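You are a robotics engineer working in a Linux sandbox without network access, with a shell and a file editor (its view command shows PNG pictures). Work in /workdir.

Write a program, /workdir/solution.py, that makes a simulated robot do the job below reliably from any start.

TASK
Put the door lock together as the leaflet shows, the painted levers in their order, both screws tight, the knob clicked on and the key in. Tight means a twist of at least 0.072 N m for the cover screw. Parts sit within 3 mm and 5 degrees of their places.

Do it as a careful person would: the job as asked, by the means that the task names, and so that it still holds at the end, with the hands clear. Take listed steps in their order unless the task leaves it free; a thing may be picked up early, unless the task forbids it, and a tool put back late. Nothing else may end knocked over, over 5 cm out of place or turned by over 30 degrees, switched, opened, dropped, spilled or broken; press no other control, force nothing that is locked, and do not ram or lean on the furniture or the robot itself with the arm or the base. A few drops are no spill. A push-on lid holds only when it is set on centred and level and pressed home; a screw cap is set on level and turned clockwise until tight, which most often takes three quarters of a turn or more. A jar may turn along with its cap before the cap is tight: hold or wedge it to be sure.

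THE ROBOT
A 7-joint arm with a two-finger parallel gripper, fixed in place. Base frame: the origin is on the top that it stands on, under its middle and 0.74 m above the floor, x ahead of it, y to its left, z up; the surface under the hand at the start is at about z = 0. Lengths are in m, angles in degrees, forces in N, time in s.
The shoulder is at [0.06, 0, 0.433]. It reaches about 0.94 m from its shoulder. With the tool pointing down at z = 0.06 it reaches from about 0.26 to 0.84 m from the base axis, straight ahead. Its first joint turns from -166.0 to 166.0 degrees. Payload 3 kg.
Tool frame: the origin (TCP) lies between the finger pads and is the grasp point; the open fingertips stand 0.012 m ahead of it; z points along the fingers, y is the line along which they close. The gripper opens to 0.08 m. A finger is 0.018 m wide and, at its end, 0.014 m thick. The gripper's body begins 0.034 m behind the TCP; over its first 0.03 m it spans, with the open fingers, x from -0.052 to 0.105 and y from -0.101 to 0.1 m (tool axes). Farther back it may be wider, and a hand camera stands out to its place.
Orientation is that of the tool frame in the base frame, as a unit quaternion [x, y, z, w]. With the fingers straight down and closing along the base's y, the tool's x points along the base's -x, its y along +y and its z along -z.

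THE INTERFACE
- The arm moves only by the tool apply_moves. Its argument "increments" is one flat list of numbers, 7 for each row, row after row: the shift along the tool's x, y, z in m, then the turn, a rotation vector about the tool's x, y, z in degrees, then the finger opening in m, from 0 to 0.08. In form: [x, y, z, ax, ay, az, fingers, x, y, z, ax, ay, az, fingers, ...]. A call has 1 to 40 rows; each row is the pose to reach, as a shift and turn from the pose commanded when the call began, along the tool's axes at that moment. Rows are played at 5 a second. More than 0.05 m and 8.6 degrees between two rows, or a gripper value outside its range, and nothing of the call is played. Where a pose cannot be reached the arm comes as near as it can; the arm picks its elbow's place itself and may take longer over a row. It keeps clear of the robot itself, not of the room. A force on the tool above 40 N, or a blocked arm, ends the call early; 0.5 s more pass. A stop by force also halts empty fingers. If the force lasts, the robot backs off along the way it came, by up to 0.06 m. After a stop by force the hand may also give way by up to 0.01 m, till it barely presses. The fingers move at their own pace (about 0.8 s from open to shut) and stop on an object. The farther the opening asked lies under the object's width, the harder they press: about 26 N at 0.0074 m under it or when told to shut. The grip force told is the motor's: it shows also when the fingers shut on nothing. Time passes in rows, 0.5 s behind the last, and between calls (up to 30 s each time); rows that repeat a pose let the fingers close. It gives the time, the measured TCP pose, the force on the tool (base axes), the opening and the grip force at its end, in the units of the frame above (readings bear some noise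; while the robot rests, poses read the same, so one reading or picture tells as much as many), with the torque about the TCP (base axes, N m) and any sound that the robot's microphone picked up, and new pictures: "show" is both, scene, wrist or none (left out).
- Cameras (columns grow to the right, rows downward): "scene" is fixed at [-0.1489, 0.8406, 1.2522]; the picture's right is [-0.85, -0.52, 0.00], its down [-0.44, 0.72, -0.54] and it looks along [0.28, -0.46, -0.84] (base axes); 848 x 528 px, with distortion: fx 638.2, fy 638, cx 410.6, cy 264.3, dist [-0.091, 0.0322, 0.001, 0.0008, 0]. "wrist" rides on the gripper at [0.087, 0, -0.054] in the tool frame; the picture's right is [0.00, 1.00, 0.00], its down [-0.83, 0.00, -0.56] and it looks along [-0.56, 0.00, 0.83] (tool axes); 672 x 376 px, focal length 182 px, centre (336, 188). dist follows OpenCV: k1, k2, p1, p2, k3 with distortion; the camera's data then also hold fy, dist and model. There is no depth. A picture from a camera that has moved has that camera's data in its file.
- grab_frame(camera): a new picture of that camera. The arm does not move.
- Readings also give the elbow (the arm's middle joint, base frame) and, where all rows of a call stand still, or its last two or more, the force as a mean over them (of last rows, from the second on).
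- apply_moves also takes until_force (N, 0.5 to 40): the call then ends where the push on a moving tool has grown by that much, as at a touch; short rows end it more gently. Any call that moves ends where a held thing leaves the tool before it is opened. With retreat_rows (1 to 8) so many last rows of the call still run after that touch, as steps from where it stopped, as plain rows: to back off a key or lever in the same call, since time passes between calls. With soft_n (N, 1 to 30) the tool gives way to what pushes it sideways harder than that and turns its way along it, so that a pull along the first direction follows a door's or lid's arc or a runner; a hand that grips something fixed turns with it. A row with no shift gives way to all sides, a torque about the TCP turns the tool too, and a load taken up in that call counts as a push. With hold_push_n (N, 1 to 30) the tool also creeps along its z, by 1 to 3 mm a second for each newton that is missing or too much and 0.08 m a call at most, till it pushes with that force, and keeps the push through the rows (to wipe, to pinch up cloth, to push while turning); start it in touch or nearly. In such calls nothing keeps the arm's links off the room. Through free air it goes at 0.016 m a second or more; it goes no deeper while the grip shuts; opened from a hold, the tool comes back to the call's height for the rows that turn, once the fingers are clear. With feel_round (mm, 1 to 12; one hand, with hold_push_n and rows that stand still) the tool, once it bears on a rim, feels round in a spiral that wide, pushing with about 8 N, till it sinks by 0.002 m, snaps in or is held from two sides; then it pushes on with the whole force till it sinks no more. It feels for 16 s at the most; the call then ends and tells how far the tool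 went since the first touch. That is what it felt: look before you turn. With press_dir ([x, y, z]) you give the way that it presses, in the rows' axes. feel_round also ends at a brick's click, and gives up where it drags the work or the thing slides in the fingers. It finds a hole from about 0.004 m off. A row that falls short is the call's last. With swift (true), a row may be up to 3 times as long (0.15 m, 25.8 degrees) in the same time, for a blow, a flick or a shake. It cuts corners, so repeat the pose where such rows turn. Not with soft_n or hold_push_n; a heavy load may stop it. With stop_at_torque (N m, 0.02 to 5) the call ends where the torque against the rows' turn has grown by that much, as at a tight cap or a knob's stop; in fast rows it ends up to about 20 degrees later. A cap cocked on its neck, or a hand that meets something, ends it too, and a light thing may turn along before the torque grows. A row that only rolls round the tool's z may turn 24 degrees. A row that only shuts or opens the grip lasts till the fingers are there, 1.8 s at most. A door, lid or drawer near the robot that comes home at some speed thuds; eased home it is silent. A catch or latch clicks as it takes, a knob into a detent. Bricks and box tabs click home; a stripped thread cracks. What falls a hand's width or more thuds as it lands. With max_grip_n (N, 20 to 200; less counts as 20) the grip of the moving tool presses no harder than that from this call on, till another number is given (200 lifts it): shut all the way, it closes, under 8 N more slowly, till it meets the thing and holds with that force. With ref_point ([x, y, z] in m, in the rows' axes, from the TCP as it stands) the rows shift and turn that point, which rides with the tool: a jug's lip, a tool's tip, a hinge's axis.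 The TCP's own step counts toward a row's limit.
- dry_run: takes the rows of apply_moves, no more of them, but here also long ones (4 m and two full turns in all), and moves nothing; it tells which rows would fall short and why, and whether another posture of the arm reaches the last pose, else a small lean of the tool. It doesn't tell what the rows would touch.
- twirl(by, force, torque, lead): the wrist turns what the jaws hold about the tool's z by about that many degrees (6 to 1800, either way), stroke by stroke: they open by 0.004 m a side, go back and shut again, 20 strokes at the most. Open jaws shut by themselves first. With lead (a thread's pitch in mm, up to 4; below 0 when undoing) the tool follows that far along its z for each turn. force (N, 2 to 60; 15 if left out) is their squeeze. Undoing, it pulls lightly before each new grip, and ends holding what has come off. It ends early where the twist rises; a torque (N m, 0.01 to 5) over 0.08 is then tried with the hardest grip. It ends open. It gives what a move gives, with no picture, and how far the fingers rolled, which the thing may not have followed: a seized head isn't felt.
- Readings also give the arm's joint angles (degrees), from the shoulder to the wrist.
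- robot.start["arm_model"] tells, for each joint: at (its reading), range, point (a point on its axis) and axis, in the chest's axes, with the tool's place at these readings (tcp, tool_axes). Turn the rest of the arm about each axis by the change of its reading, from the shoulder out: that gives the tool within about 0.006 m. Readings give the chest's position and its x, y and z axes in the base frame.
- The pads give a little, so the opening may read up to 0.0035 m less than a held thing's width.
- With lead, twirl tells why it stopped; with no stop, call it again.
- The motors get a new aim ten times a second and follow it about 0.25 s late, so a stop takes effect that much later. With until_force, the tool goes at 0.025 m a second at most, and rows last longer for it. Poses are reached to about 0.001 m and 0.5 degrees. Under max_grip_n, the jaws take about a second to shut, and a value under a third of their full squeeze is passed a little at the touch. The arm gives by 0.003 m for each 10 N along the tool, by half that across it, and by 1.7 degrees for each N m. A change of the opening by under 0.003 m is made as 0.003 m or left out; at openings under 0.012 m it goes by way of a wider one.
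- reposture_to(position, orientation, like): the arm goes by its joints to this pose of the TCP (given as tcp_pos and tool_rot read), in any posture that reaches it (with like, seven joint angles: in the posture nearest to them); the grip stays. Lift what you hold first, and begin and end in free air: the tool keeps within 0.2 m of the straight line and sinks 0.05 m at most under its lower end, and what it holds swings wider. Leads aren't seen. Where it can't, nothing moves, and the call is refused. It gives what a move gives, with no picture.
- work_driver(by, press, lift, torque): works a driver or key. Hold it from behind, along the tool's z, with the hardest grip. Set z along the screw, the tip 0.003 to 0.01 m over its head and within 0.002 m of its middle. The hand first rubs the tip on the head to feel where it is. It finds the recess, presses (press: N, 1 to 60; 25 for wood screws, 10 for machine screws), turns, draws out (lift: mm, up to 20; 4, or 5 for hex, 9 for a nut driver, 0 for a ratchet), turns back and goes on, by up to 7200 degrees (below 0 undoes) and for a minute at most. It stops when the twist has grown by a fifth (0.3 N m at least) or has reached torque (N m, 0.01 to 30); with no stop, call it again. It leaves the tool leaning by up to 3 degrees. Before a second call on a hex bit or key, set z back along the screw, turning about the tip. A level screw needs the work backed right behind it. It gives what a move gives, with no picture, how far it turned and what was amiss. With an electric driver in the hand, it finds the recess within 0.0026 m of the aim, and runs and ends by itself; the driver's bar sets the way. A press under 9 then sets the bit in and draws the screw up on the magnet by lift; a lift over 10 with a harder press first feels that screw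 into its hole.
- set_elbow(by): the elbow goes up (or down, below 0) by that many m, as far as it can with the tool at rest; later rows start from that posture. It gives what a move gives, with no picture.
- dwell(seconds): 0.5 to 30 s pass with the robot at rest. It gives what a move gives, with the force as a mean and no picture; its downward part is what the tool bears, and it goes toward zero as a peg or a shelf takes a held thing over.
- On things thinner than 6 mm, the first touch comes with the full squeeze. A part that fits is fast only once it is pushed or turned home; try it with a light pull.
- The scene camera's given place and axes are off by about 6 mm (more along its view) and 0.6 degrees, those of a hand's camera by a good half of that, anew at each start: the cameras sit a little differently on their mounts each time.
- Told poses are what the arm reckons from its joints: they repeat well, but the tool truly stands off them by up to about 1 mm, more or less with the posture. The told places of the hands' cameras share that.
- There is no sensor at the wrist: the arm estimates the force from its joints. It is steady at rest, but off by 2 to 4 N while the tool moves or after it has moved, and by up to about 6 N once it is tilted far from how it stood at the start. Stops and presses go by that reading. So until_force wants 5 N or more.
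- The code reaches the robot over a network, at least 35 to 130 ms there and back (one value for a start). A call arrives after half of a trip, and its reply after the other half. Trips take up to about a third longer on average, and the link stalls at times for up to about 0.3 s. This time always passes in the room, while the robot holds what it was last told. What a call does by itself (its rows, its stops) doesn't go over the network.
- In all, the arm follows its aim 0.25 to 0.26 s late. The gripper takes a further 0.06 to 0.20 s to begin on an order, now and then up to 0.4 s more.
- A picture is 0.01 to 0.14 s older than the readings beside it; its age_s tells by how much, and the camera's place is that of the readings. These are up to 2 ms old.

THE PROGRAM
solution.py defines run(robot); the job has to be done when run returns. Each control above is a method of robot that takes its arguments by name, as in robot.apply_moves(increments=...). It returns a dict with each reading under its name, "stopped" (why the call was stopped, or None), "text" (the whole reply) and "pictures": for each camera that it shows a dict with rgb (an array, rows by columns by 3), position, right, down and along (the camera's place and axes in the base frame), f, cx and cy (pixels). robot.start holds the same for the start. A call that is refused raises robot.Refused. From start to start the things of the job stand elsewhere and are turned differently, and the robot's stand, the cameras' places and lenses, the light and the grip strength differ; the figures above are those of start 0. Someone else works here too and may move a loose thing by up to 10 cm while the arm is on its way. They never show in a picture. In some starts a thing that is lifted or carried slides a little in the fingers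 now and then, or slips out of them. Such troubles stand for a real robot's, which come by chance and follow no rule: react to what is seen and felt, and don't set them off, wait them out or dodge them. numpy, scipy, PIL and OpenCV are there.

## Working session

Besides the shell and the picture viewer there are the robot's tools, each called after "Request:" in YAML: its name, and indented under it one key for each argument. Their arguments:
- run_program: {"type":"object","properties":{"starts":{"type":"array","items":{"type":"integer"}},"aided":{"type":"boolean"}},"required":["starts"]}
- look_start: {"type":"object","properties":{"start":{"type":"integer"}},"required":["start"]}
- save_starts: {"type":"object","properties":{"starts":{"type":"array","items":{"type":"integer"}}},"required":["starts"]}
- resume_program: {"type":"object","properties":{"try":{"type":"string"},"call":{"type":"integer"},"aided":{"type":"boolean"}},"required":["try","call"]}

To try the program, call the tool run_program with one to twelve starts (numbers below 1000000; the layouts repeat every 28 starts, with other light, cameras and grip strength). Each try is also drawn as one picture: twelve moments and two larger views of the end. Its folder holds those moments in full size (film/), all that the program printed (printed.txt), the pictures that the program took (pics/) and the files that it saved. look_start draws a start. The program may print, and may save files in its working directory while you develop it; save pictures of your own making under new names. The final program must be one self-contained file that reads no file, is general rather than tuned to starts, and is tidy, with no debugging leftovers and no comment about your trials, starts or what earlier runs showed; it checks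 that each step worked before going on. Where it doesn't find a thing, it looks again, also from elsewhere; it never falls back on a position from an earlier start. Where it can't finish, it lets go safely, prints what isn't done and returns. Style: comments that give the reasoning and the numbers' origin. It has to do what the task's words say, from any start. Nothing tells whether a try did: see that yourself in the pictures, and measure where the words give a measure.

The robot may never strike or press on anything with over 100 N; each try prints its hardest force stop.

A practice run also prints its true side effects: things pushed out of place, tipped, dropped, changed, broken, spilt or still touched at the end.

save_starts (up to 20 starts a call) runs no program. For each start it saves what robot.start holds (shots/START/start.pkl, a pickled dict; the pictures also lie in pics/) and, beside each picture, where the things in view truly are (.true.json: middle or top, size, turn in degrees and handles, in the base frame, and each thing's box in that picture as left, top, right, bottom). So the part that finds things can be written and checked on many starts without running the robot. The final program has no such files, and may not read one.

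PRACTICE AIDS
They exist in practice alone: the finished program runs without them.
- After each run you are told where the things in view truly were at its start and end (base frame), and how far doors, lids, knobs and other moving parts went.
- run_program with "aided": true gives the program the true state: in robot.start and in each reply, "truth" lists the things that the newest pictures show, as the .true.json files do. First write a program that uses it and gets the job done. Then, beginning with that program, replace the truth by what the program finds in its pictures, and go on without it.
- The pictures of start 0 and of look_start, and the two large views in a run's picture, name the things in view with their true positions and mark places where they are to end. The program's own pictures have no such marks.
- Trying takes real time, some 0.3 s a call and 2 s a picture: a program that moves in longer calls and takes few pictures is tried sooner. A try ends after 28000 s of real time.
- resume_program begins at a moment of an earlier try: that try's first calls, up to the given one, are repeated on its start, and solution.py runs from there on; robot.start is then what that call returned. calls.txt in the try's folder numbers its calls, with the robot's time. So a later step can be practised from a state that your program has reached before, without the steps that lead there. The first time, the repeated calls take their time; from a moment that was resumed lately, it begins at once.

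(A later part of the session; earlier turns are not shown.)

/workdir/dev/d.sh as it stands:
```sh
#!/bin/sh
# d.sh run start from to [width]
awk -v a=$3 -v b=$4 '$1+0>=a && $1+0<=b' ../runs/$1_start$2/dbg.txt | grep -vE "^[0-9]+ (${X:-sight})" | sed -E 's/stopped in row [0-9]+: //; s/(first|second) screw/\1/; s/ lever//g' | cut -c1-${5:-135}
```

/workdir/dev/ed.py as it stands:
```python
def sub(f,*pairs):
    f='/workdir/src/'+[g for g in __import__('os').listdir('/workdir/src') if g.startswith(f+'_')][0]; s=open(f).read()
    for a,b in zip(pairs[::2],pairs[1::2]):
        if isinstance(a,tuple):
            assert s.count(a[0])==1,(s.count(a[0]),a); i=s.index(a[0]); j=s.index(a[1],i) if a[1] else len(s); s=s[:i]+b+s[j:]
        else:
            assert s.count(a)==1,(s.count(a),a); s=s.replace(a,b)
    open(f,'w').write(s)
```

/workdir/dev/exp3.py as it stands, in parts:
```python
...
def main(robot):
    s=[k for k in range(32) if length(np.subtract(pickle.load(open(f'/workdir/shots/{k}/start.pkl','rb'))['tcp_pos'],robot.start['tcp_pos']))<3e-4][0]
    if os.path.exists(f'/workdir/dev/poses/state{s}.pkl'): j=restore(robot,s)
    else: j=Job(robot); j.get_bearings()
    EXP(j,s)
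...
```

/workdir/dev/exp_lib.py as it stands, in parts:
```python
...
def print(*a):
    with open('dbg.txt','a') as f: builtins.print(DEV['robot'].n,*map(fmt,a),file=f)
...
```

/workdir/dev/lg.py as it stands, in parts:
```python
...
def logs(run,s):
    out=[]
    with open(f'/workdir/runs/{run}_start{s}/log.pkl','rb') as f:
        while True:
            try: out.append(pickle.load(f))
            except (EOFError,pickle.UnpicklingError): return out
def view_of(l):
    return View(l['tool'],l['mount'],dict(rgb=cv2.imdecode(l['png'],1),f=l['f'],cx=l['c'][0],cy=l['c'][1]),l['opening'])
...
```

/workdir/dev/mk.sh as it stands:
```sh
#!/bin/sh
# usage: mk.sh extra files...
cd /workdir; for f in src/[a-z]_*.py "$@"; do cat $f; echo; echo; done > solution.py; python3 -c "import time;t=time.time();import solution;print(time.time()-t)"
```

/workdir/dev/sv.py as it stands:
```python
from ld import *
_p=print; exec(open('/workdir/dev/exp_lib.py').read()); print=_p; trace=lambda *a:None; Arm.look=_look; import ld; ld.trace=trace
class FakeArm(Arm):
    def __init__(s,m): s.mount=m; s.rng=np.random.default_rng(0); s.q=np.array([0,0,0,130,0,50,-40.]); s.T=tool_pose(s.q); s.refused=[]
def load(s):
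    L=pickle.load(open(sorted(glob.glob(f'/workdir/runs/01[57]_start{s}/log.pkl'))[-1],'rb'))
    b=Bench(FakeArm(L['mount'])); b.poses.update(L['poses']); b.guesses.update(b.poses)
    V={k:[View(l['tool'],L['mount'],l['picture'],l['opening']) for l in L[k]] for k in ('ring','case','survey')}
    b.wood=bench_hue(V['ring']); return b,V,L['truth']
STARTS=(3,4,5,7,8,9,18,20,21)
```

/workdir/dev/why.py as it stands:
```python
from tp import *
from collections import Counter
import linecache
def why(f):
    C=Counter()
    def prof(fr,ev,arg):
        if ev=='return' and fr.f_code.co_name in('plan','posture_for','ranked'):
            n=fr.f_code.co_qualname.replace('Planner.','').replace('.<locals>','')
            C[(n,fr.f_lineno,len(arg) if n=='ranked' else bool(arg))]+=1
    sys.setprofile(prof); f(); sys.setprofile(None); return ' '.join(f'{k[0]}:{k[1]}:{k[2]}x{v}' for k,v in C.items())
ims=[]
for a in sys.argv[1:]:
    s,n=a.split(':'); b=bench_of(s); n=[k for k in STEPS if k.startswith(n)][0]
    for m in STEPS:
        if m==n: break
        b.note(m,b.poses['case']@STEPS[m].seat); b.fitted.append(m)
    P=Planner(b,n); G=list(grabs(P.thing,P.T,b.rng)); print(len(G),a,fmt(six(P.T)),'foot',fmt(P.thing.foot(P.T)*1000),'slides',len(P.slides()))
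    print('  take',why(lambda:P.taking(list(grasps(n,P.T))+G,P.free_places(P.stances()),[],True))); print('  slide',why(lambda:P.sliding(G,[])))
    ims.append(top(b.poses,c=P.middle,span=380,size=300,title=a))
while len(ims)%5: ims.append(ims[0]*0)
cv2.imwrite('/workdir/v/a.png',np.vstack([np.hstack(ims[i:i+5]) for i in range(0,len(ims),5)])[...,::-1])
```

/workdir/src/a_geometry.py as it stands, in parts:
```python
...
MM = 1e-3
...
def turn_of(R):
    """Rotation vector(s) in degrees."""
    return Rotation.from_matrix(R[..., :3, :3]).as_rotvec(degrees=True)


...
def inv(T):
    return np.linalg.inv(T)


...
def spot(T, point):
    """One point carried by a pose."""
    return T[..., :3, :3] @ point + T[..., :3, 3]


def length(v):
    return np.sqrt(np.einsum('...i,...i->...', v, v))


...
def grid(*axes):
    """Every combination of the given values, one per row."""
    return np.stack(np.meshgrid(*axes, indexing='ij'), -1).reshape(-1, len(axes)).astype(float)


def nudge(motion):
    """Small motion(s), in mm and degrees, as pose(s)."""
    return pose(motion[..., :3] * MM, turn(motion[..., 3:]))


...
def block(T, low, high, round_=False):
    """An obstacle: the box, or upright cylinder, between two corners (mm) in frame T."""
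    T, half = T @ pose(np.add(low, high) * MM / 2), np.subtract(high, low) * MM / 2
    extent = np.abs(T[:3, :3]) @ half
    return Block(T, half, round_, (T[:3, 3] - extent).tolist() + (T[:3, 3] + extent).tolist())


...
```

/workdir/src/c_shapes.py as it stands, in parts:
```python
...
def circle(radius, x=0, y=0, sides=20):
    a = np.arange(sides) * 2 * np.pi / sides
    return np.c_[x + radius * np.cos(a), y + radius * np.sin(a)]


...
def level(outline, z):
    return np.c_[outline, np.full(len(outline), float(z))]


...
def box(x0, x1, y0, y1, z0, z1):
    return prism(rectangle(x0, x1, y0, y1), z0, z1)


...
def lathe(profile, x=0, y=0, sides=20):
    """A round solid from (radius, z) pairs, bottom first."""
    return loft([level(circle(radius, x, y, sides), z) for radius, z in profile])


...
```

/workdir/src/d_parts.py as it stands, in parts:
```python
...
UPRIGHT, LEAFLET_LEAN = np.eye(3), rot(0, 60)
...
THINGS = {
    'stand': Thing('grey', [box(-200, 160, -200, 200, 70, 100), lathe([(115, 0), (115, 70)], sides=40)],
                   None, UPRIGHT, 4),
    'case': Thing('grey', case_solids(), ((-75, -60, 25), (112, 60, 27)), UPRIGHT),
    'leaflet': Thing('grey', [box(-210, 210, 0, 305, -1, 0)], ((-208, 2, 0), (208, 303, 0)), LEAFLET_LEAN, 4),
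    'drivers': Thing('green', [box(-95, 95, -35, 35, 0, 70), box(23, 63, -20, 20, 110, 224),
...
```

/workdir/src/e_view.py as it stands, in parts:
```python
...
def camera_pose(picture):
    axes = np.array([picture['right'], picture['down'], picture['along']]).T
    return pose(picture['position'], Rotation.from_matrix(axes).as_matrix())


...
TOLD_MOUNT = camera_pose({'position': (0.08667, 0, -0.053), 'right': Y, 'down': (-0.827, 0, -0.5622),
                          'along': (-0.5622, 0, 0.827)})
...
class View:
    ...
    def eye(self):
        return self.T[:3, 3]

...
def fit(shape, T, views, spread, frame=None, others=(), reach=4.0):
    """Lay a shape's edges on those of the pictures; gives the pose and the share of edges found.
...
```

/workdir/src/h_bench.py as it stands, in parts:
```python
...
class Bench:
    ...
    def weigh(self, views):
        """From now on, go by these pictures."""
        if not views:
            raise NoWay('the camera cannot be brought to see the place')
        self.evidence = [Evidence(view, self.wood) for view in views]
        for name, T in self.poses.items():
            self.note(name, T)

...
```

View /workdir/v/a.png

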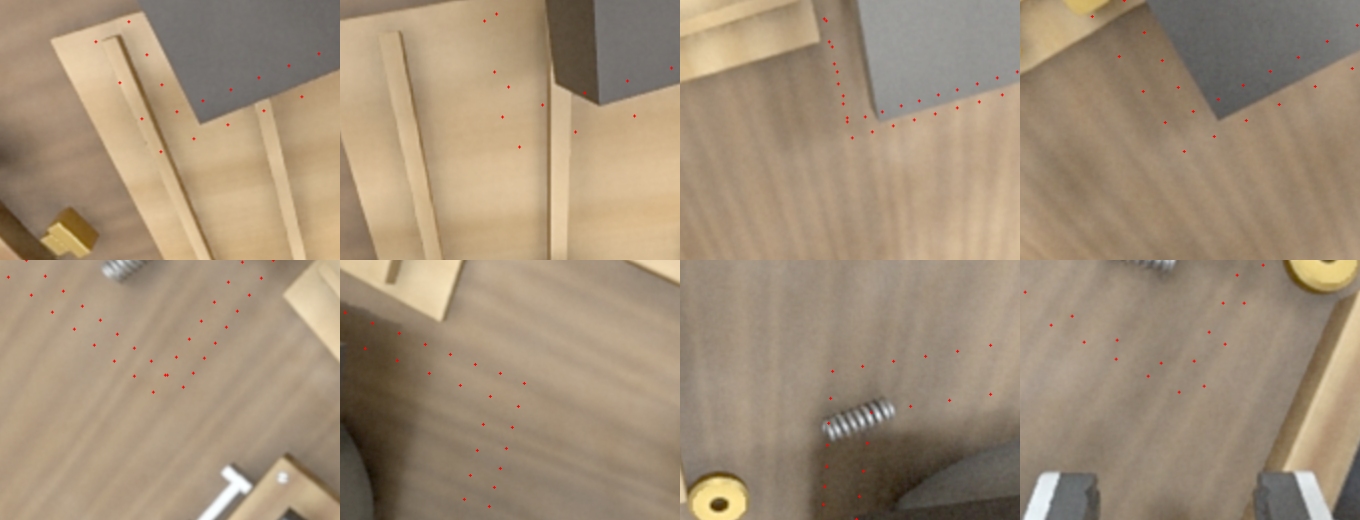

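```bash
cd /workdir/dev; cat > k.py <<'EOF'
import sys; A=list(map(float,sys.argv[1:])); sys.argv=['x']
from sv import *
from lg import logs,view_of
x1,y0,y1,z0,z1,r=A; ims=[]; keep=[]
for s,c,k in ((92,(100,-100,85),2),(107,(140,-100,85),2),(87,(140,-100,85),1),(93,(140,220,85),1)):
    def score(e):
        C=e['tool']@e['mount']; p=spot(inv(C),np.array(c)*MM); return -abs(p[0]/p[2])-2*abs(p[1]/p[2]+.3)-2*p[2] if p[2]>.08 else -9
    for e in sorted((e for e in logs('022',s) if e['tag']=='look' and e['n']>60),key=score)[-k:]:
        b=cv2.imdecode(e['png'],1)[...,::-1]; b=((b/255.)**.6*255).astype(np.uint8).copy(); C=e['tool']@e['mount']; keep.append(C)
        f=lambda P:(lambda p:(p[:2]/max(p[2],1e-3)*181.7+[336,188]))(spot(inv(C),P))
        for P in np.r_[grid(np.arange(x1,-200,-20),[y0,y1],[z0,z1]),grid([x1],np.arange(y0,y1,20),[z0,z1]),level(circle(r),0)]*MM: cv2.circle(b,tuple(f(P).astype(int)),1,(0,0,255),-1)
        ims.append(b[:300,86:586])
pickle.dump(keep,open('/tmp/C.pkl','wb'))
cv2.imwrite('/workdir/v/a.png',np.vstack([np.hstack(ims[:3]),np.hstack(ims[3:])]))
EOF
python3 k.py 140 -100 220 70 100 115
```

```text
(no output)
```

View /workdir/v/a.png

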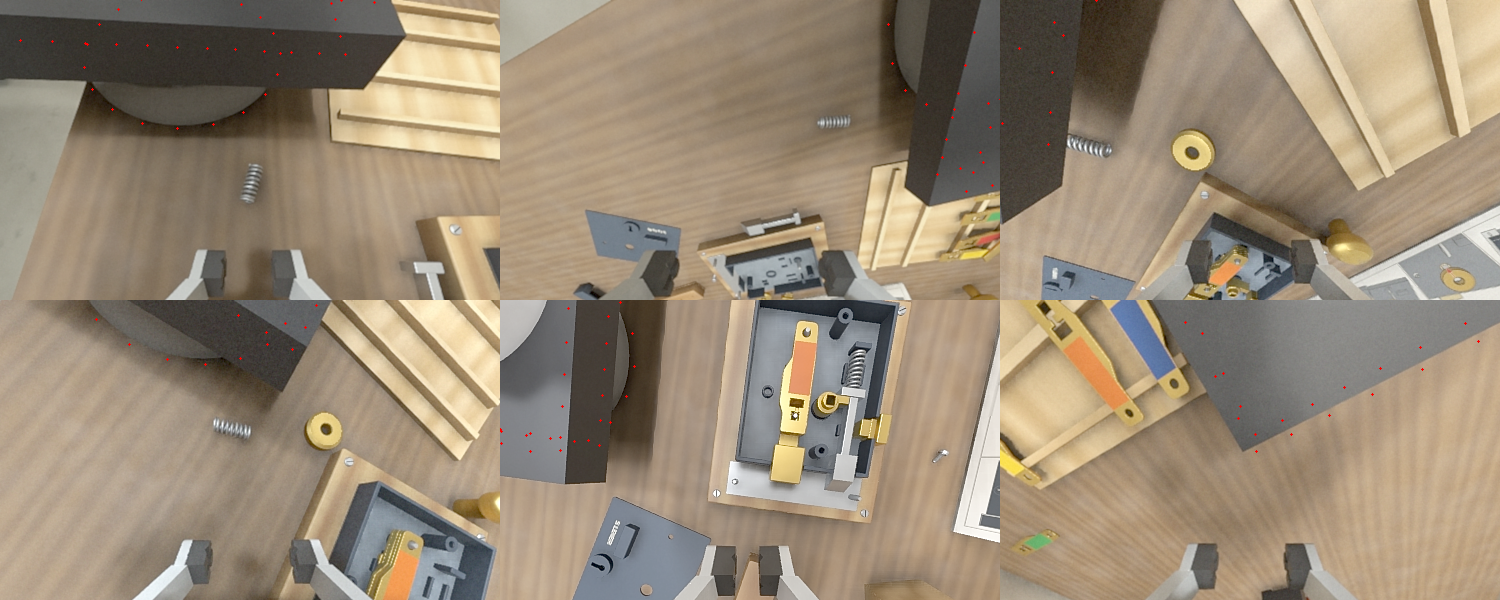

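```bash
cd /workdir/dev; python3 - <<'EOF'
import pickle,numpy as np
C=pickle.load(open('/tmp/C.pkl','rb'))
def ray(i,u,v): d=C[i][:3,:3]@[(u+86-336)/181.7,(v-188)/181.7,1]; return C[i][:3,3],d/np.linalg.norm(d)
def tri(obs):
    A=0;b=0
    for o in obs: p,d=ray(*o); M=np.eye(3)-np.outer(d,d); A=A+M; b=b+M@p
    x=np.linalg.solve(A,b); return (x*1000).round(1),[round(np.linalg.norm(np.cross(x-ray(*o)[0],ray(*o)[1]))*1000,1) for o in obs]
print(tri([(0,362,88),(2,61,188),(3,282,92),(4,105,182)])); t=tri([(0,405,35),(4,67,182)]); print(t)
for o,z in (((5,243,151),t[0][2]),((1,420,205),t[0][2]),((1,405,188),60)):
    p,d=ray(*o); print(((p+d*(z/1000-p[2])/d[2])*1000).round())
print([(c[:3,3]*1000).round().tolist() for c in C])
EOF
python3 - <<'EOF'
import cv2,numpy as np,glob
a=[cv2.imread(f'/workdir/shots/{k}/pics/'+sorted(__import__('os').listdir(f'/workdir/shots/{k}/pics'))[0].split('.')[0]+'.png') for k in (0,)]
print(sorted(glob.glob('/workdir/shots/0/pics/*')))
EOF
```

```text
(array([ 146.7, -130. ,   69. ]), [np.float64(0.3), np.float64(0.6), np.float64(0.1), np.float64(0.3)])
(array([ 147.8, -128.8,  101.5]), [np.float64(0.5), np.float64(0.5)])
[146. 216. 102.]
[ 142. -138.  102.]
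[ 157. -123.   60.]
[[61.0, -232.0, 161.0], [-14.0, -252.0, 235.0], [211.0, -9.0, 166.0], [146.0, -212.0, 173.0], [267.0, -108.0, 221.0], [124.0, 183.0, 193.0]]
['/workdir/shots/0/pics/000_scene.json', '/workdir/shots/0/pics/000_scene.png', '/workdir/shots/0/pics/000_scene.true.json', '/workdir/shots/0/pics/000_wrist.json', '/workdir/shots/0/pics/000_wrist.png', '/workdir/shots/0/pics/000_wrist.true.json']
```

```bash
cd /workdir/dev; cat > k.py <<'EOF'
import sys; sys.argv=['x']
from sv import *
ims=[]
for k in range(28):
    p=pickle.load(open(f'/workdir/shots/{k}/start.pkl','rb'))['pictures']['scene']; C=camera_pose(p); b=((p['rgb'][...,::-1]/255.)**.6*255).astype(np.uint8).copy()
    f=lambda P:(lambda q:q[:2]/q[2]*p['f']*(1-.08*(q[:2]@q[:2])/q[2]**2)+[p['cx'],p['cy']])(spot(inv(C),P))
    for P in np.r_[grid(np.arange(147,-200,-30),[-130,216],[102]),grid([147],np.arange(-130,216,30),[102])]*MM: cv2.circle(b,tuple(f(P).astype(int)),1,(0,0,255),-1)
    c=f(np.array([0.02,.04,.13]))
    if 20<c[0]<830 and 20<c[1]<510: ims.append(cv2.putText(cv2.resize(cv2.getRectSubPix(b,(260,260),tuple(map(float,c))),(180,180)),str(k),(2,12),0,.5,(0,0,255)))
ims=ims[:16]
while len(ims)%8: ims.append(ims[0]*0)
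cv2.imwrite('/workdir/v/a.png',np.vstack([np.hstack(ims[i:i+8]) for i in range(0,len(ims),8)]))
EOF
python3 k.py
```

```text
(no output)
```

View /workdir/v/a.png

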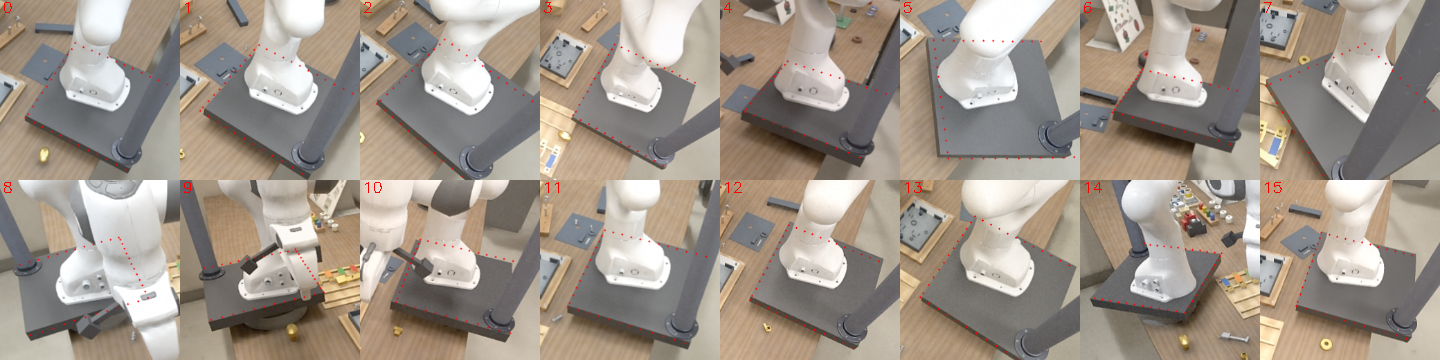

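```bash
cd /workdir/dev; cat > e1.py <<'EOF'
from ed import sub
sub('b',("# The robot's own stand:","def links"),
'''# The robot's own stand, measured from pictures: its plate (which overhangs the bench),
# the foot under it, the base's back and front, the first joint's column, and the mast behind.
PLATE = (-175, 148, -131, 217, 68, 102)
STAND = [block(np.eye(4), *corners) for corners in (
    (PLATE[::2], PLATE[1::2]), ((-113, -113, 0), (113, 113, 70), True),
    ((-100, -98, 100), (95, 98, 240)), ((-20, -80, 100), (140, 80, 240), True), ((-5, -65, 240), (125, 65, 500)),
    ((-200, -131, 100), (-90, 217, 1500)))]


''')
sub('d',"""[box(-200, 160, -200, 200, 70, 100), lathe([(115, 0), (115, 70)], sides=40)],
                   None, UPRIGHT, 4),""","""[box(*PLATE), lathe([(112, 0), (112, 70)], sides=40)], None, UPRIGHT, 4),""")
sub('f','''        self.load, self.refused = np.zeros((0, 4)), []''','''        self.load, self.refused, self.gaps = np.zeros((0, 4)), [], []''',
'''        # Counting the next rows from the measured pose takes out what the arm lags behind its aim.
        self.aim = self.T = camera_pose(picture) @ inv(TOLD_MOUNT)
''','''        # The camera's told place is steadier than the tool's; the mean gap between the two is that of its mount.
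        steady = camera_pose(picture) @ inv(TOLD_MOUNT)
        way = inv(steady) @ self.T
        self.gaps.append(np.r_[way[:3, 3] / MM, turn_of(way)])
        # Counting the next rows from the measured pose takes out what the arm lags behind its aim.
        self.aim = self.T = steady @ nudge(np.mean(self.gaps, 0))
''')
EOF
python3 e1.py; export X='sight|standoff|down|shut|FITTED'; ./d.sh 022 107 860 1012 110 | awk '$2!="watch" && ($2!="peck" || ++k<5)'; echo; ./d.sh 022 93 1280 1330 110 | grep -v watch; ./d.sh 022 93 1495 1560 110 | awk '$2!="watch" && ($2!="peck" || ++k<3)'; echo; ./d.sh 022 109 980 1184 110 | grep -E "key|knob" | awk '$2!="watch" || /knob/'
```

```text
864 inspect keep 4 1.26 vs [0.2 1.7 -0.2 179.8 0]
864 plan keep 9.92 30.8 44.8 [] True [0 0 29 0 0 -90]
873 held keep 0.87 vs [0.2 0.4 -0.2 180 0]
886 peck keep [0 0 0] [0.4 -0.8 16.9] 4.5 True vs [-0.1 0.3 0.7 -179.8 0.2]
888 peck keep [0 0.2 0] [-0.3 0.4 17.1] 4.5 True vs [0.2 0.5 0.9 -179.8 0.4]
890 peck keep [0.6 0.2 0] [0.2 -0.4 16.9] 4.5 True vs [-0.1 -0.3 0.7 179.6 0.3]
892 peck keep [-0.8 -0.2 0] [-1.2 0.4 17.1] 4.5 True vs [-0.5 0.5 0.9 -179.9 0.3]
932 check keep 0.44 0.4 [-0.8 0.3 0 0.3 0 0] vs [2 1.5 -13.5 180 -4.7]
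938 inspect key 3 0.86 vs [-0.6 2.5 -0.7 0.2 0.2]
938 plan key 2.51 4.4 18.4 [] True [0 0 62 0 0 90]
947 held key 0.55 vs [0.3 0.6 -0.7 0.5 0.2]
1011 key: the key would not go into its seat.

1284 held key 0.63 vs [-0.4 -0.1 -0.8 -0.3 0]
1300 peck key [0 0 0] [-0.7 0.8 29.6] 0.0 True vs [-0.7 0.3 0.5 -0.6 0]
1302 peck key [0 0 0] [0 0 29.7] 0.0 True vs [-0.4 0 0.7 -0.6 0.1]
1304 peck key [0.8 0 0] [1.6 0.5 29.5] 0.0 True vs [0 -0.4 0.4 0.4 0]
1306 peck key [0.6 -0.2 0] [0.4 -0.5 29.5] 0.0 True vs [0.2 -0.5 0.4 0 -0.8]
1308 peck key [-0.8 -0.2 0] [-0.8 -0.5 29.7] 0.0 True vs [-0.6 0.5 0.6 0 -0.8]
1313 peck key [0.6 0.4 0] [0.2 1 29.7] 0.0 True vs [0.3 0 0.5 0.1 -0.8]
1315 peck key [0.8 0.2 0] [0.1 -0.5 29.8] 0.0 True vs [0.4 0.5 0.6 0.1 0.2]
1317 peck key [0.8 0.2 0] [1.6 0.1 29.8] 0.0 True vs [0 0 0.6 -0.5 0.2]
1319 peck key [0.6 0.4 0] [0.5 0.5 29.7] 0.0 True vs [0 0.5 0.5 0.1 -0.8]
1321 peck key [-1.2 0.2 0] [-1 0.4 29.7] 0.0 True vs [0.3 -0.3 0.5 0.1 0.5]
1326 peck key [1.2 -0.6 0] [0.4 -0.3 29.7] 0.0 True vs [0.3 0.2 0.6 0.1 -0.8]
1328 peck key [-1.6 -0.2 0] [-0.8 -0.3 29.5] 0.0 True vs [-0.5 0.2 0.4 0.1 -0.8]
1330 peck key [1.2 -0.8 0] [0.9 -0.3 29.6] 0.0 True vs [-0.2 0.2 0.5 0.1 -0.8]
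1495 check knob 0.53 0.51 [0.7 0.6 0.2 0 0.1 0.2] vs []
1502 check keep 0.86 0.53 [-0.5 0.2 -0.9 -0.1 0.2 -0.1] vs [-0.7 0.3 -0.5 0 0.2]
1502 check key 0.22 0.64 [-0.4 -1.1 0 0.1 -0.1 -0.2] vs [-5.2 -1.9 0.1 0.8 -6.9]
1510 inspect key 3 0.82 vs [9.4 1.9 1.7 -177.9 14]
1510 plan key 7.21 4.4 18.4 [] True [0 0 62 0 0 90]
1519 held key 0.31 vs [8.5 0.7 1.8 179.3 15.1]
1530 peck key [0 0 0] [-1.2 0 17.6] 0.0 True vs [-9.9 -0.2 -2.4 179.7 -25.9]
1532 peck key [0 0 0] [0.1 -0.3 17.8] 0.0 True vs [-10.3 0.1 -2.2 -179.8 -26]
1552 Traceback (most recent call last):

991 inspect key 3 0.94 vs [-0.4 0.4 -0.2 1.3 0]
991 plan key 2.7 4.4 18.4 [] True [0 0 62 0 0 90]
1002 held key 0.63 vs [0.3 1.1 -0.2 -0.4 0]
1014 peck key [0 0 0] [-0.7 0.5 0.8] 0.0 True vs [0.8 0.5 0 -0.1 0.1]
1021 check key 0.68 0.55 [-0.4 -1 0 0 -0.1 -0.2] vs [-0.7 0.4 -0.8 -0.3 -1.9]
1102 inspect knob 3 0.87 vs [-0.6 0.2 0.9 -0.3 -1.2]
1102 plan knob 41.91 54.0 68.0 [] True [0.2 10.9 37 -40.2 -39.3 -84.3]
1115 held knob 0.44 vs [0.1 0.4 -0.1 0.1 -3.2]
1118 watch knob 0.35 0.35 [0 0.2 0.1 0 0 0.8] vs [-0.2 1.3 0.4 1.3 -10.4]
1124 watch knob 0.27 0.51 [-0.1 0.1 2 -0.1 -4.8 -0.2] vs [-0.1 0.4 -2.1 4.3 -6.2]
1126 watch knob 0.48 0.48 [0 0.1 0 0 0 -0.1] vs [0.7 -0.1 -15.8 3.4 -10.9]
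1129 knob: the part slipped out of the fingers.
1139 inspect knob 3 0.6 vs [-27.1 35 -72.8 -59 -3.1]
1139 plan knob 13.44 33.0 47.0 [] True [3.3 0 44.9 23.5 0 -178.5]
1145 knob: the fingers met something beside the knob.
1155 inspect knob 3 0.6 vs [-23.3 37.3 -79.2 -68.8 -2.7]
1155 plan knob 30.54 54.0 68.0 [] True [0 -0.5 44 2.9 2.9 -90]
1167 knob: the fingers did not shut on the knob.
1176 inspect knob 3 0.6 vs [-7.6 9.2 -20 -0.7 -84.9]
1176 knob: the hand cannot get at the knob.
1177 GAVE UP knob no way on with the knob
1184 check key 0.35 0.57 [-1 -0.4 0.2 0 0 2] vs [-3.1 0.9 -1.3 -7 -4]
```

```bash
cd /workdir/dev; grep -A40 "^1552 Trace" ../runs/022_start93/dbg.txt | grep -B4 -m1 "Error" | cut -c1-130; grep -E " peck key" ../runs/022_start107/dbg.txt | sed -E 's/^([0-9]+) peck key \[[^]]*\] (\[[^]]*\]).*/\2/' | head -20 | tr -d '\n'; echo; grep -E "check cover" ../runs/022_start107/dbg.txt; python3 - <<'EOF'
import re,glob
from collections import defaultdict
G=defaultdict(list);B=defaultdict(list);P=defaultdict(list)
for d in sorted(glob.glob('/workdir/runs/022_start*')):
    if d.endswith(('104','98')): continue
    n=0
    for l in open(d+'/dbg.txt'):
        n+=' peck ' in l
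        m=re.match(r'(\d+) check ([a-z ]+) ([\d.]+) ([\d.]+) \[(.*)\] vs \[(.*)\]',l)
        if m:
            v=[abs(float(x)) for x in m[6].split()]; k=m[2].split()[-1][:6]; (B if v and max(v)>3.5 and max(v[:3])<30 else G)[k].append(int(100*float(m[3]))); n and P[k].append(n); n=0
for k in G: print(k,'found',sorted(G[k])[:5],'bad',B[k],'pecks',sorted(P[k])[-6:])
EOF
```

```text
[0.3 1 37.4][-0.5 0.3 38.2][0.9 0 38][0 -0.7 38][-0.1 -0.4 38.1][-0.4 0 37.8][-1.5 -0.5 38.3][0.1 0.2 38.2][-1.1 0.1 38.3][1.4 0 37.8][0.2 -0.2 37.3][1.3 -1.1 38.2][-0.9 1.2 38.2][-0.2 -0.9 38.2][0.7 0.6 37.9][-0.5 -0.5 37.7][-2.1 -0.3 38.3][1.7 1.4 37.8][-2.5 0.7 38.3][-0.7 -1.5 38.2]
724 check cover 0.82 0.65 [-0.6 0 0.3 0.2 -0.1 0.1] vs [0.2 0.4 -0.7 0.2 0.2]
follow found [70, 72, 73, 74, 75] bad [] pecks [1, 1, 1, 1, 2, 12]
deadbo found [80, 83, 83, 84, 84] bad [] pecks [1, 1, 1, 1, 1, 1]
lever found [67, 72, 72, 72, 73] bad [] pecks [1, 1, 1, 1, 1, 1]
snib found [65, 66, 68, 70, 71] bad [] pecks [1, 1, 1, 1, 1, 1]
bolt found [67, 70, 71, 71, 71] bad [] pecks [1, 1, 1, 1, 1, 35]
spring found [37, 39, 45, 47, 48] bad [52] pecks [1, 1, 1, 1, 2, 16]
cover found [72, 78, 79, 79, 79] bad [] pecks [1, 1, 1, 2, 3, 26]
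screw found [57, 59, 59, 59, 60] bad [31, 46] pecks [1, 3, 4, 5, 6, 16]
keep found [76, 79, 79, 80, 80] bad [44] pecks [1, 1, 1, 1, 1, 16]
key found [35, 40, 41, 54, 59] bad [35, 71, 35, 22] pecks [1, 1, 1, 1, 2, 16]
spindl found [64, 66, 68, 72, 72] bad [] pecks [1, 1, 1, 1, 2, 7]
rose found [59, 73, 79, 79, 79] bad [] pecks [1, 1, 1, 1, 1, 1]
knob found [51, 53, 53, 54, 55] bad [] pecks [1, 1, 1, 1, 1, 21]
```

```bash
cd /workdir/dev; tail -4 ../runs/022_start93/dbg.txt | cut -c1-120; export X='sight|standoff|down|shut|FITTED|inspect|plan'; f(){ ./d.sh 022 $1 $2 $3 140 | grep -E "$4" | awk '$2!="peck" || ++k==1' | sed -E 's/ (key|latch bolt|cover|knob|spring|follower) / /; s/\[0 0 0\] //; s/ 0\./ ./g; s/-0\./-./g' | head -${5:-7}; echo; }; f 107 945 1000 key; f 102 760 900 latch 8; f 93 780 850 cover 8; f 92 1120 1190 knob 7; for s in 87 92 93 107 111 88 102 109 90; do for p in follower spring; do n=$(grep -c " peck $p" ../runs/022_start$s/dbg.txt); [ $n -gt 5 ] && echo $s $p $(grep -m1 " peck $p" ../runs/022_start$s/dbg.txt); done; done
```

```text
    def late(*a): raise KeyboardInterrupt('watchdog')
                  ^^^^^^^^^^^^^^^^^^^^^^^^^^^^^^^^^^^
KeyboardInterrupt: watchdog

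947 held .55 vs [0.3 .6 -.7 .5 .2]
950 watch .58 .58 [0 0 -.2 0 0 0] vs [0 1.3 -.3 .5 .1]
959 watch .67 .67 [0 0 0 0 0 0] vs [0.2 .9 -.4 .1 -2.9]
961 watch .63 .63 [0 .1 0 0 0 0] vs [0.1 1.1 -.3 .1 -3.5]
963 peck [0.3 1 37.4] .0 True vs [0.1 .3 .5 -.1 -2.9]
974 watch .61 .61 [0 0 0 0 0 .1] vs [-.1 .6 -.4 0 -2.6]
987 watch .67 .67 [0 0 0 0 0 .1] vs [0.3 .2 -.2 .2 -2.6]

760 watch .63 .63 [0 0 .1 0 0 -.1] vs [-.3 .9 .4 -.6 .1]
766 watch .85 .85 [0 0 .3 0 -.5 .2] vs [-.1 .3 -.3 -.7 .5]
768 watch .85 .85 [0 0 0 0 -.1 -.1] vs [0.1 .7 -.2 -.6 .4]
770 peck [-1 1.1 12.5] .0 True vs [-.1 -.4 -.6 -.2 -1.9]
781 watch .5 .83 [0.3 0 -.2 0 2.3 .2] vs [-1 .7 -.4 -.7 0]
794 watch .87 .87 [0 0 -.1 0 -.4 -.1] vs [-1.3 .7 -.2 -.9 .1]
807 watch .83 .83 [0 -.1 -.1 0 -.2 .1] vs [0 .2 -.5 -.9 -.7]
816 watch .33 .89 [0.2 0 -.3 .1 7.1 -.1] vs [-.8 .5 .1 -.6 -.1]

791 held .77 vs [-1.2 .3 -.5 0 .2]
794 watch .79 .79 [0 -.1 -.3 -.1 -.1 0] vs [-.8 0 -.5 .1 .4]
798 watch .84 .84 [0 -.1 -.1 -.1 0 0] vs [-.6 .6 0 .1 .2]
800 watch .82 .82 [0 -.1 0 -.1 0 0] vs [-.5 0 0 .2 .2]
802 peck [0 1.8 2.5] .0 True vs [0.5 .3 .5 -.3 0]
813 watch .34 .81 [-.5 0 2.5 .4 .5 .1] vs [-1.1 .7 -.5 -.3 -.3]
826 watch .79 .79 [0 -.1 -.1 .1 0 0] vs [-.4 -.1 .4 -.1 .4]
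839 watch .79 .79 [0 0 0 .1 .1 0] vs [0 0 -.2 .4 .3]

1128 held .48 vs [0.3 -.3 .4 -2.4 .1]
1131 watch .48 .48 [0 .1 -.1 0 -.2 -.1] vs [1.2 -.3 1.2 -2.4 .3]
1137 watch .3 .45 [0 -.1 2 0 1.9 0] vs [1 -1.1 .8 -.3 -3.2]
1139 watch .47 .47 [0 0 0 0 0 .1] vs [0.9 -1.2 .6 -1 -4.8]
1141 peck [0 -.3 24.7] .0 True vs [0.8 -1.1 1.5 -.5 -4.8]
1152 watch .49 .49 [0 0 0 0 0 .1] vs [1.2 -1.3 .4 -.8 -4.8]
1165 watch .47 .47 [0 0 0 0 0 0] vs [0.5 -1.8 .6 -.8 -4.6]

102 spring 696 peck spring [0 0 0] [1.2 -0.3 13] 0.5 True vs [0.5 0.2 -0.2 -0.9 0]
109 follower 129 peck follower [0 0 0] [1.4 -0.3 4] 0.0 True vs [0.7 -0.4 1.2 -0.2 0]
```

```bash
cd /workdir/dev; export X='sight|standoff|down|shut|FITTED|inspect|watch'; ./d.sh 022 102 670 745 120 | awk '$2!="peck" || ++k%5==1'; ./d.sh 022 93 800 905 100 | grep -E "peck" | sed -E 's/^([0-9]+) peck cover \[[^]]*\] (\[[^]]*\]).*/\2/' | tr -d '\n'; echo; ./d.sh 022 109 125 160 100 | grep -E "peck" | sed -E 's/^([0-9]+) peck [a-z]+ \[[^]]*\] (\[[^]]*\]).*/\2/' | tr -d '\n'; python3 lg.py 022 107:961 102:694,768 93:839 2>&1 | tail -3
```

```text
676 plan spring 0.88 13.2 27.2 [] True [0 0 8.5 0 0 -180]
685 held spring 0.71 vs [0.6 1.4 -0.4 0.1 0]
696 peck spring [0 0 0] [1.2 -0.3 13] 0.5 True vs [0.5 0.2 -0.2 -0.9 0]
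709 peck spring [0 0.2 0] [1.2 -0.3 13] 0.5 True vs [0.6 0.2 -0.1 -0.8 0]
722 peck spring [0.2 -0.6 0] [1.4 -0.9 12.9] 0.5 True vs [0.7 0.7 -0.4 -0.2 0]
735 peck spring [0 0.6 0] [1.2 -0.1 12.6] 0.5 True vs [0.6 0.6 -0.4 -0.6 0]
742 check spring 0.52 0.28 [-0.3 0.2 0 0 0 -1] vs [-5.2 1.8 -1 0.2 0]
[0 1.8 2.5][0.3 -0.7 2.5][-0.6 0.5 4.3][0.2 -0.2 4.9][0.7 1 5.3][0.8 0.9 3.3][0.1 0.5 3.5][1 -0.2 2.6][-0.6 0.1 3.5][-0.3 -1 2.6][0.1 0.5 3.6][-0.4 -0.5 2.8][-1.9 -0.4 3.1][-0.8 -0.4 3.5][-1.5 0.6 3.4][-0.8 1.6 3.5][-0.6 0 3.7][0.8 0.2 2.9][-0.4 1.4 3.3][-0.9 -0.9 3.6][0.8 0 3.1][0 -0.1 2.7][-0.9 0.1 3][-0.3 0.8 2.2][0.1 -0.5 2.2]
[1.4 -0.3 4][-0.3 0.3 4.8][0.5 0.1 4.9][-1.1 -1.1 4.9][0.2 -0.5 4.7][0 0.1 4.5][-1.1 0.2 4.5][0.8 1 4.6][-0.9 -1.2 4.7][0.2 1.1 4.5][1.8 -0.8 0.7]
```

View /workdir/v/a.png

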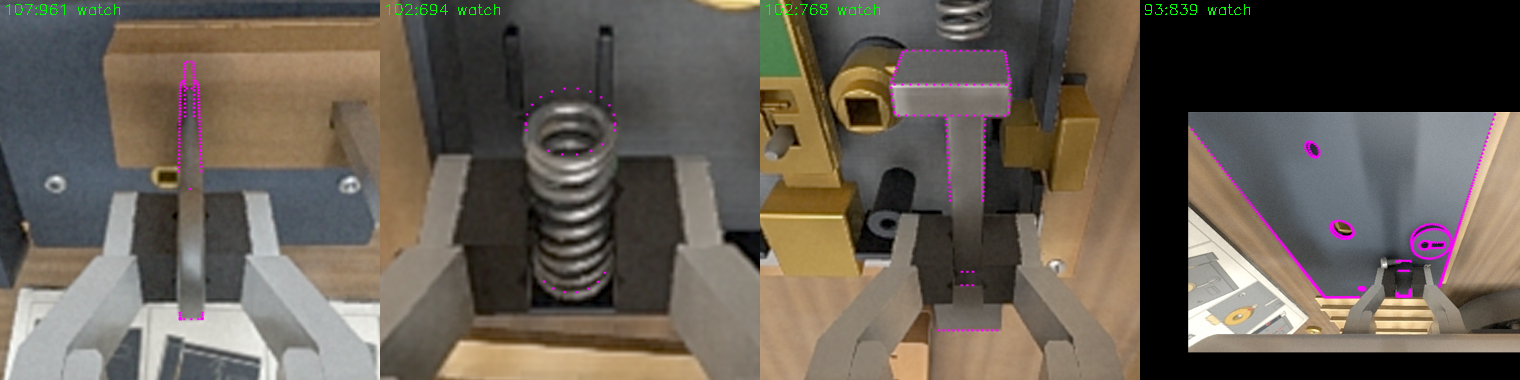

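```bash
cd /workdir/dev; ./mk.sh; grep -E " peck spring" ../runs/022_start102/dbg.txt | sed -E 's/^([0-9]+) peck [a-z]+ \[[^]]*\] (\[[^]]*\]).*/\2/' | tr -d '\n'; echo; grep -h " check spring" ../runs/022_start{87,92,93,111,88,109,90}/dbg.txt | sed -E 's/.*spring ([0-9.]+) [0-9.]+ \[([^ ]+) .* vs \[([^ ]+ [^ ]+).*/\1 x\2 (\3);/' | tr '\n' ' '; echo; cat > k.py <<'EOF'
import sys,glob; sys.argv=['x']
from sv import *
from lg import logs,view_of
B=THINGS['pin block']
for s in (107,87,92,93,111,88,102,109,90):
    L=logs('022',s); V={e['n']:e for e in L if e['tag']=='look'}; o=[]
    for e in L:
        if e['tag']=='held' and e['name'] in('key','spindle'):
            a=V[e['n']]; b=V[min(n for n in V if n>e['n'])]; T=a['poses']['pin block']
            if length((T-e['T'])[:2,3])>.08: continue
            r=[]
            for l,G in ((a,T),(b,T),(b,b['tool']@inv(a['tool'])@T)):
                r.append(int(100*fit(B,G,[view_of(l)],[2,2,.3,.3,.3,2] if G is T else [1,1,3,2,2,2],None,[],3)[1]))
            o.append(e['name'][0]+str(r))
    print(s,*o)
for s,n in ((111,'key'),(88,'rose')):
    e=[e for e in logs('022',s) if e['tag']=='look' and e['n']<1056][-1]; pickle.dump(e['poses'],open(f'poses/{s}.pkl','wb'))
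EOF
python3 k.py; timeout -s INT 200 python3 why.py 111:key 88:rose; python3 -c "
import cv2; a=cv2.imread('/workdir/v/a.png'); cv2.imwrite('/workdir/v/a.png',a[:,:600])"
```

```text
1.2991163730621338
[1.2 -0.3 13][0.5 0 13.6][-1.1 -0.5 14.5][0.9 0.6 13.2][-1 -0.3 14.6][1.2 -0.3 13][-0.6 0.2 14.4][1 0.3 12.9][-0.8 -1 14.3][0.6 0.3 13.1][1.4 -0.9 12.9][0.1 -0.8 14][-0.7 0.6 14.8][0.4 -0.6 13.7][-0.9 -0.2 14.4][1.2 -0.1 12.6]
0.61 x0.3 (0.5 -0.5); 0.56 x0.1 (0.8 0.1); 0.54 x-0.3 (-0.5 -1.3); 0.55 x0.3 (-1.4 -2.1); 0.48 x0.4 (-2.4 -0.5); 0.47 x0.7 (-2.5 -0.4); 0.45 x0.2 (1.9 -1); 0.55 x0.9 (3.1 -1.3); 0.37 x0.2 (1.1 2.1); 0.39 x0.7 (1.2 1.5); 0.56 x-0.3 (0.2 1.1); 0.57 x-0.4 (0.2 1.3); 0.56 x-0.2 (0.4 -1.2); 0.62 x-0.3 (0.9 -1.2); 
107 k[14, 19, 16]
87 k[77, 75, 10] s[85, 91, 6]
92 k[68, 82, 27] s[86, 91, 19]
93 k[75, 78, 15] s[75, 78, 11]
111 k[81, 89, 12] s[66, 80, 9]
88 k[72, 82, 13] s[82, 90, 25]
102 k[67, 79, 12] s[84, 89, 9]
109 k[80, 80, 13] s[81, 78, 11]
90 k[86, 89, 16] s[83, 80, 17]
3660 111:key [563.8 -163.2 3.2 47.3 -80.3 46.4] foot 0.35 slides 0
  take ranked:244:96x1
  slide 
6356 88:rose [565.9 625.4 1.2 0 0 -26.1] foot 1.16 slides 86
  take ranked:244:2136x1 Arm.posture_for:91:Falsex142 taking.plan:224:Falsex142 Arm.posture_for:98:Truex45 ranked:244:23x1 setting.plan:187:Truex40 taking.plan:228:Truex5 ranked:244:22x2 ranked:244:20x1 ranked:244:18x1 Arm.posture_for:98:Falsex1 setting.plan:187:Falsex1 taking.plan:213:Falsex3
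  slide ranked:244:6461x1 sliding.plan:331:Falsex1 Arm.posture_for:98:Truex6 sliding.plan:330:Truex6
```

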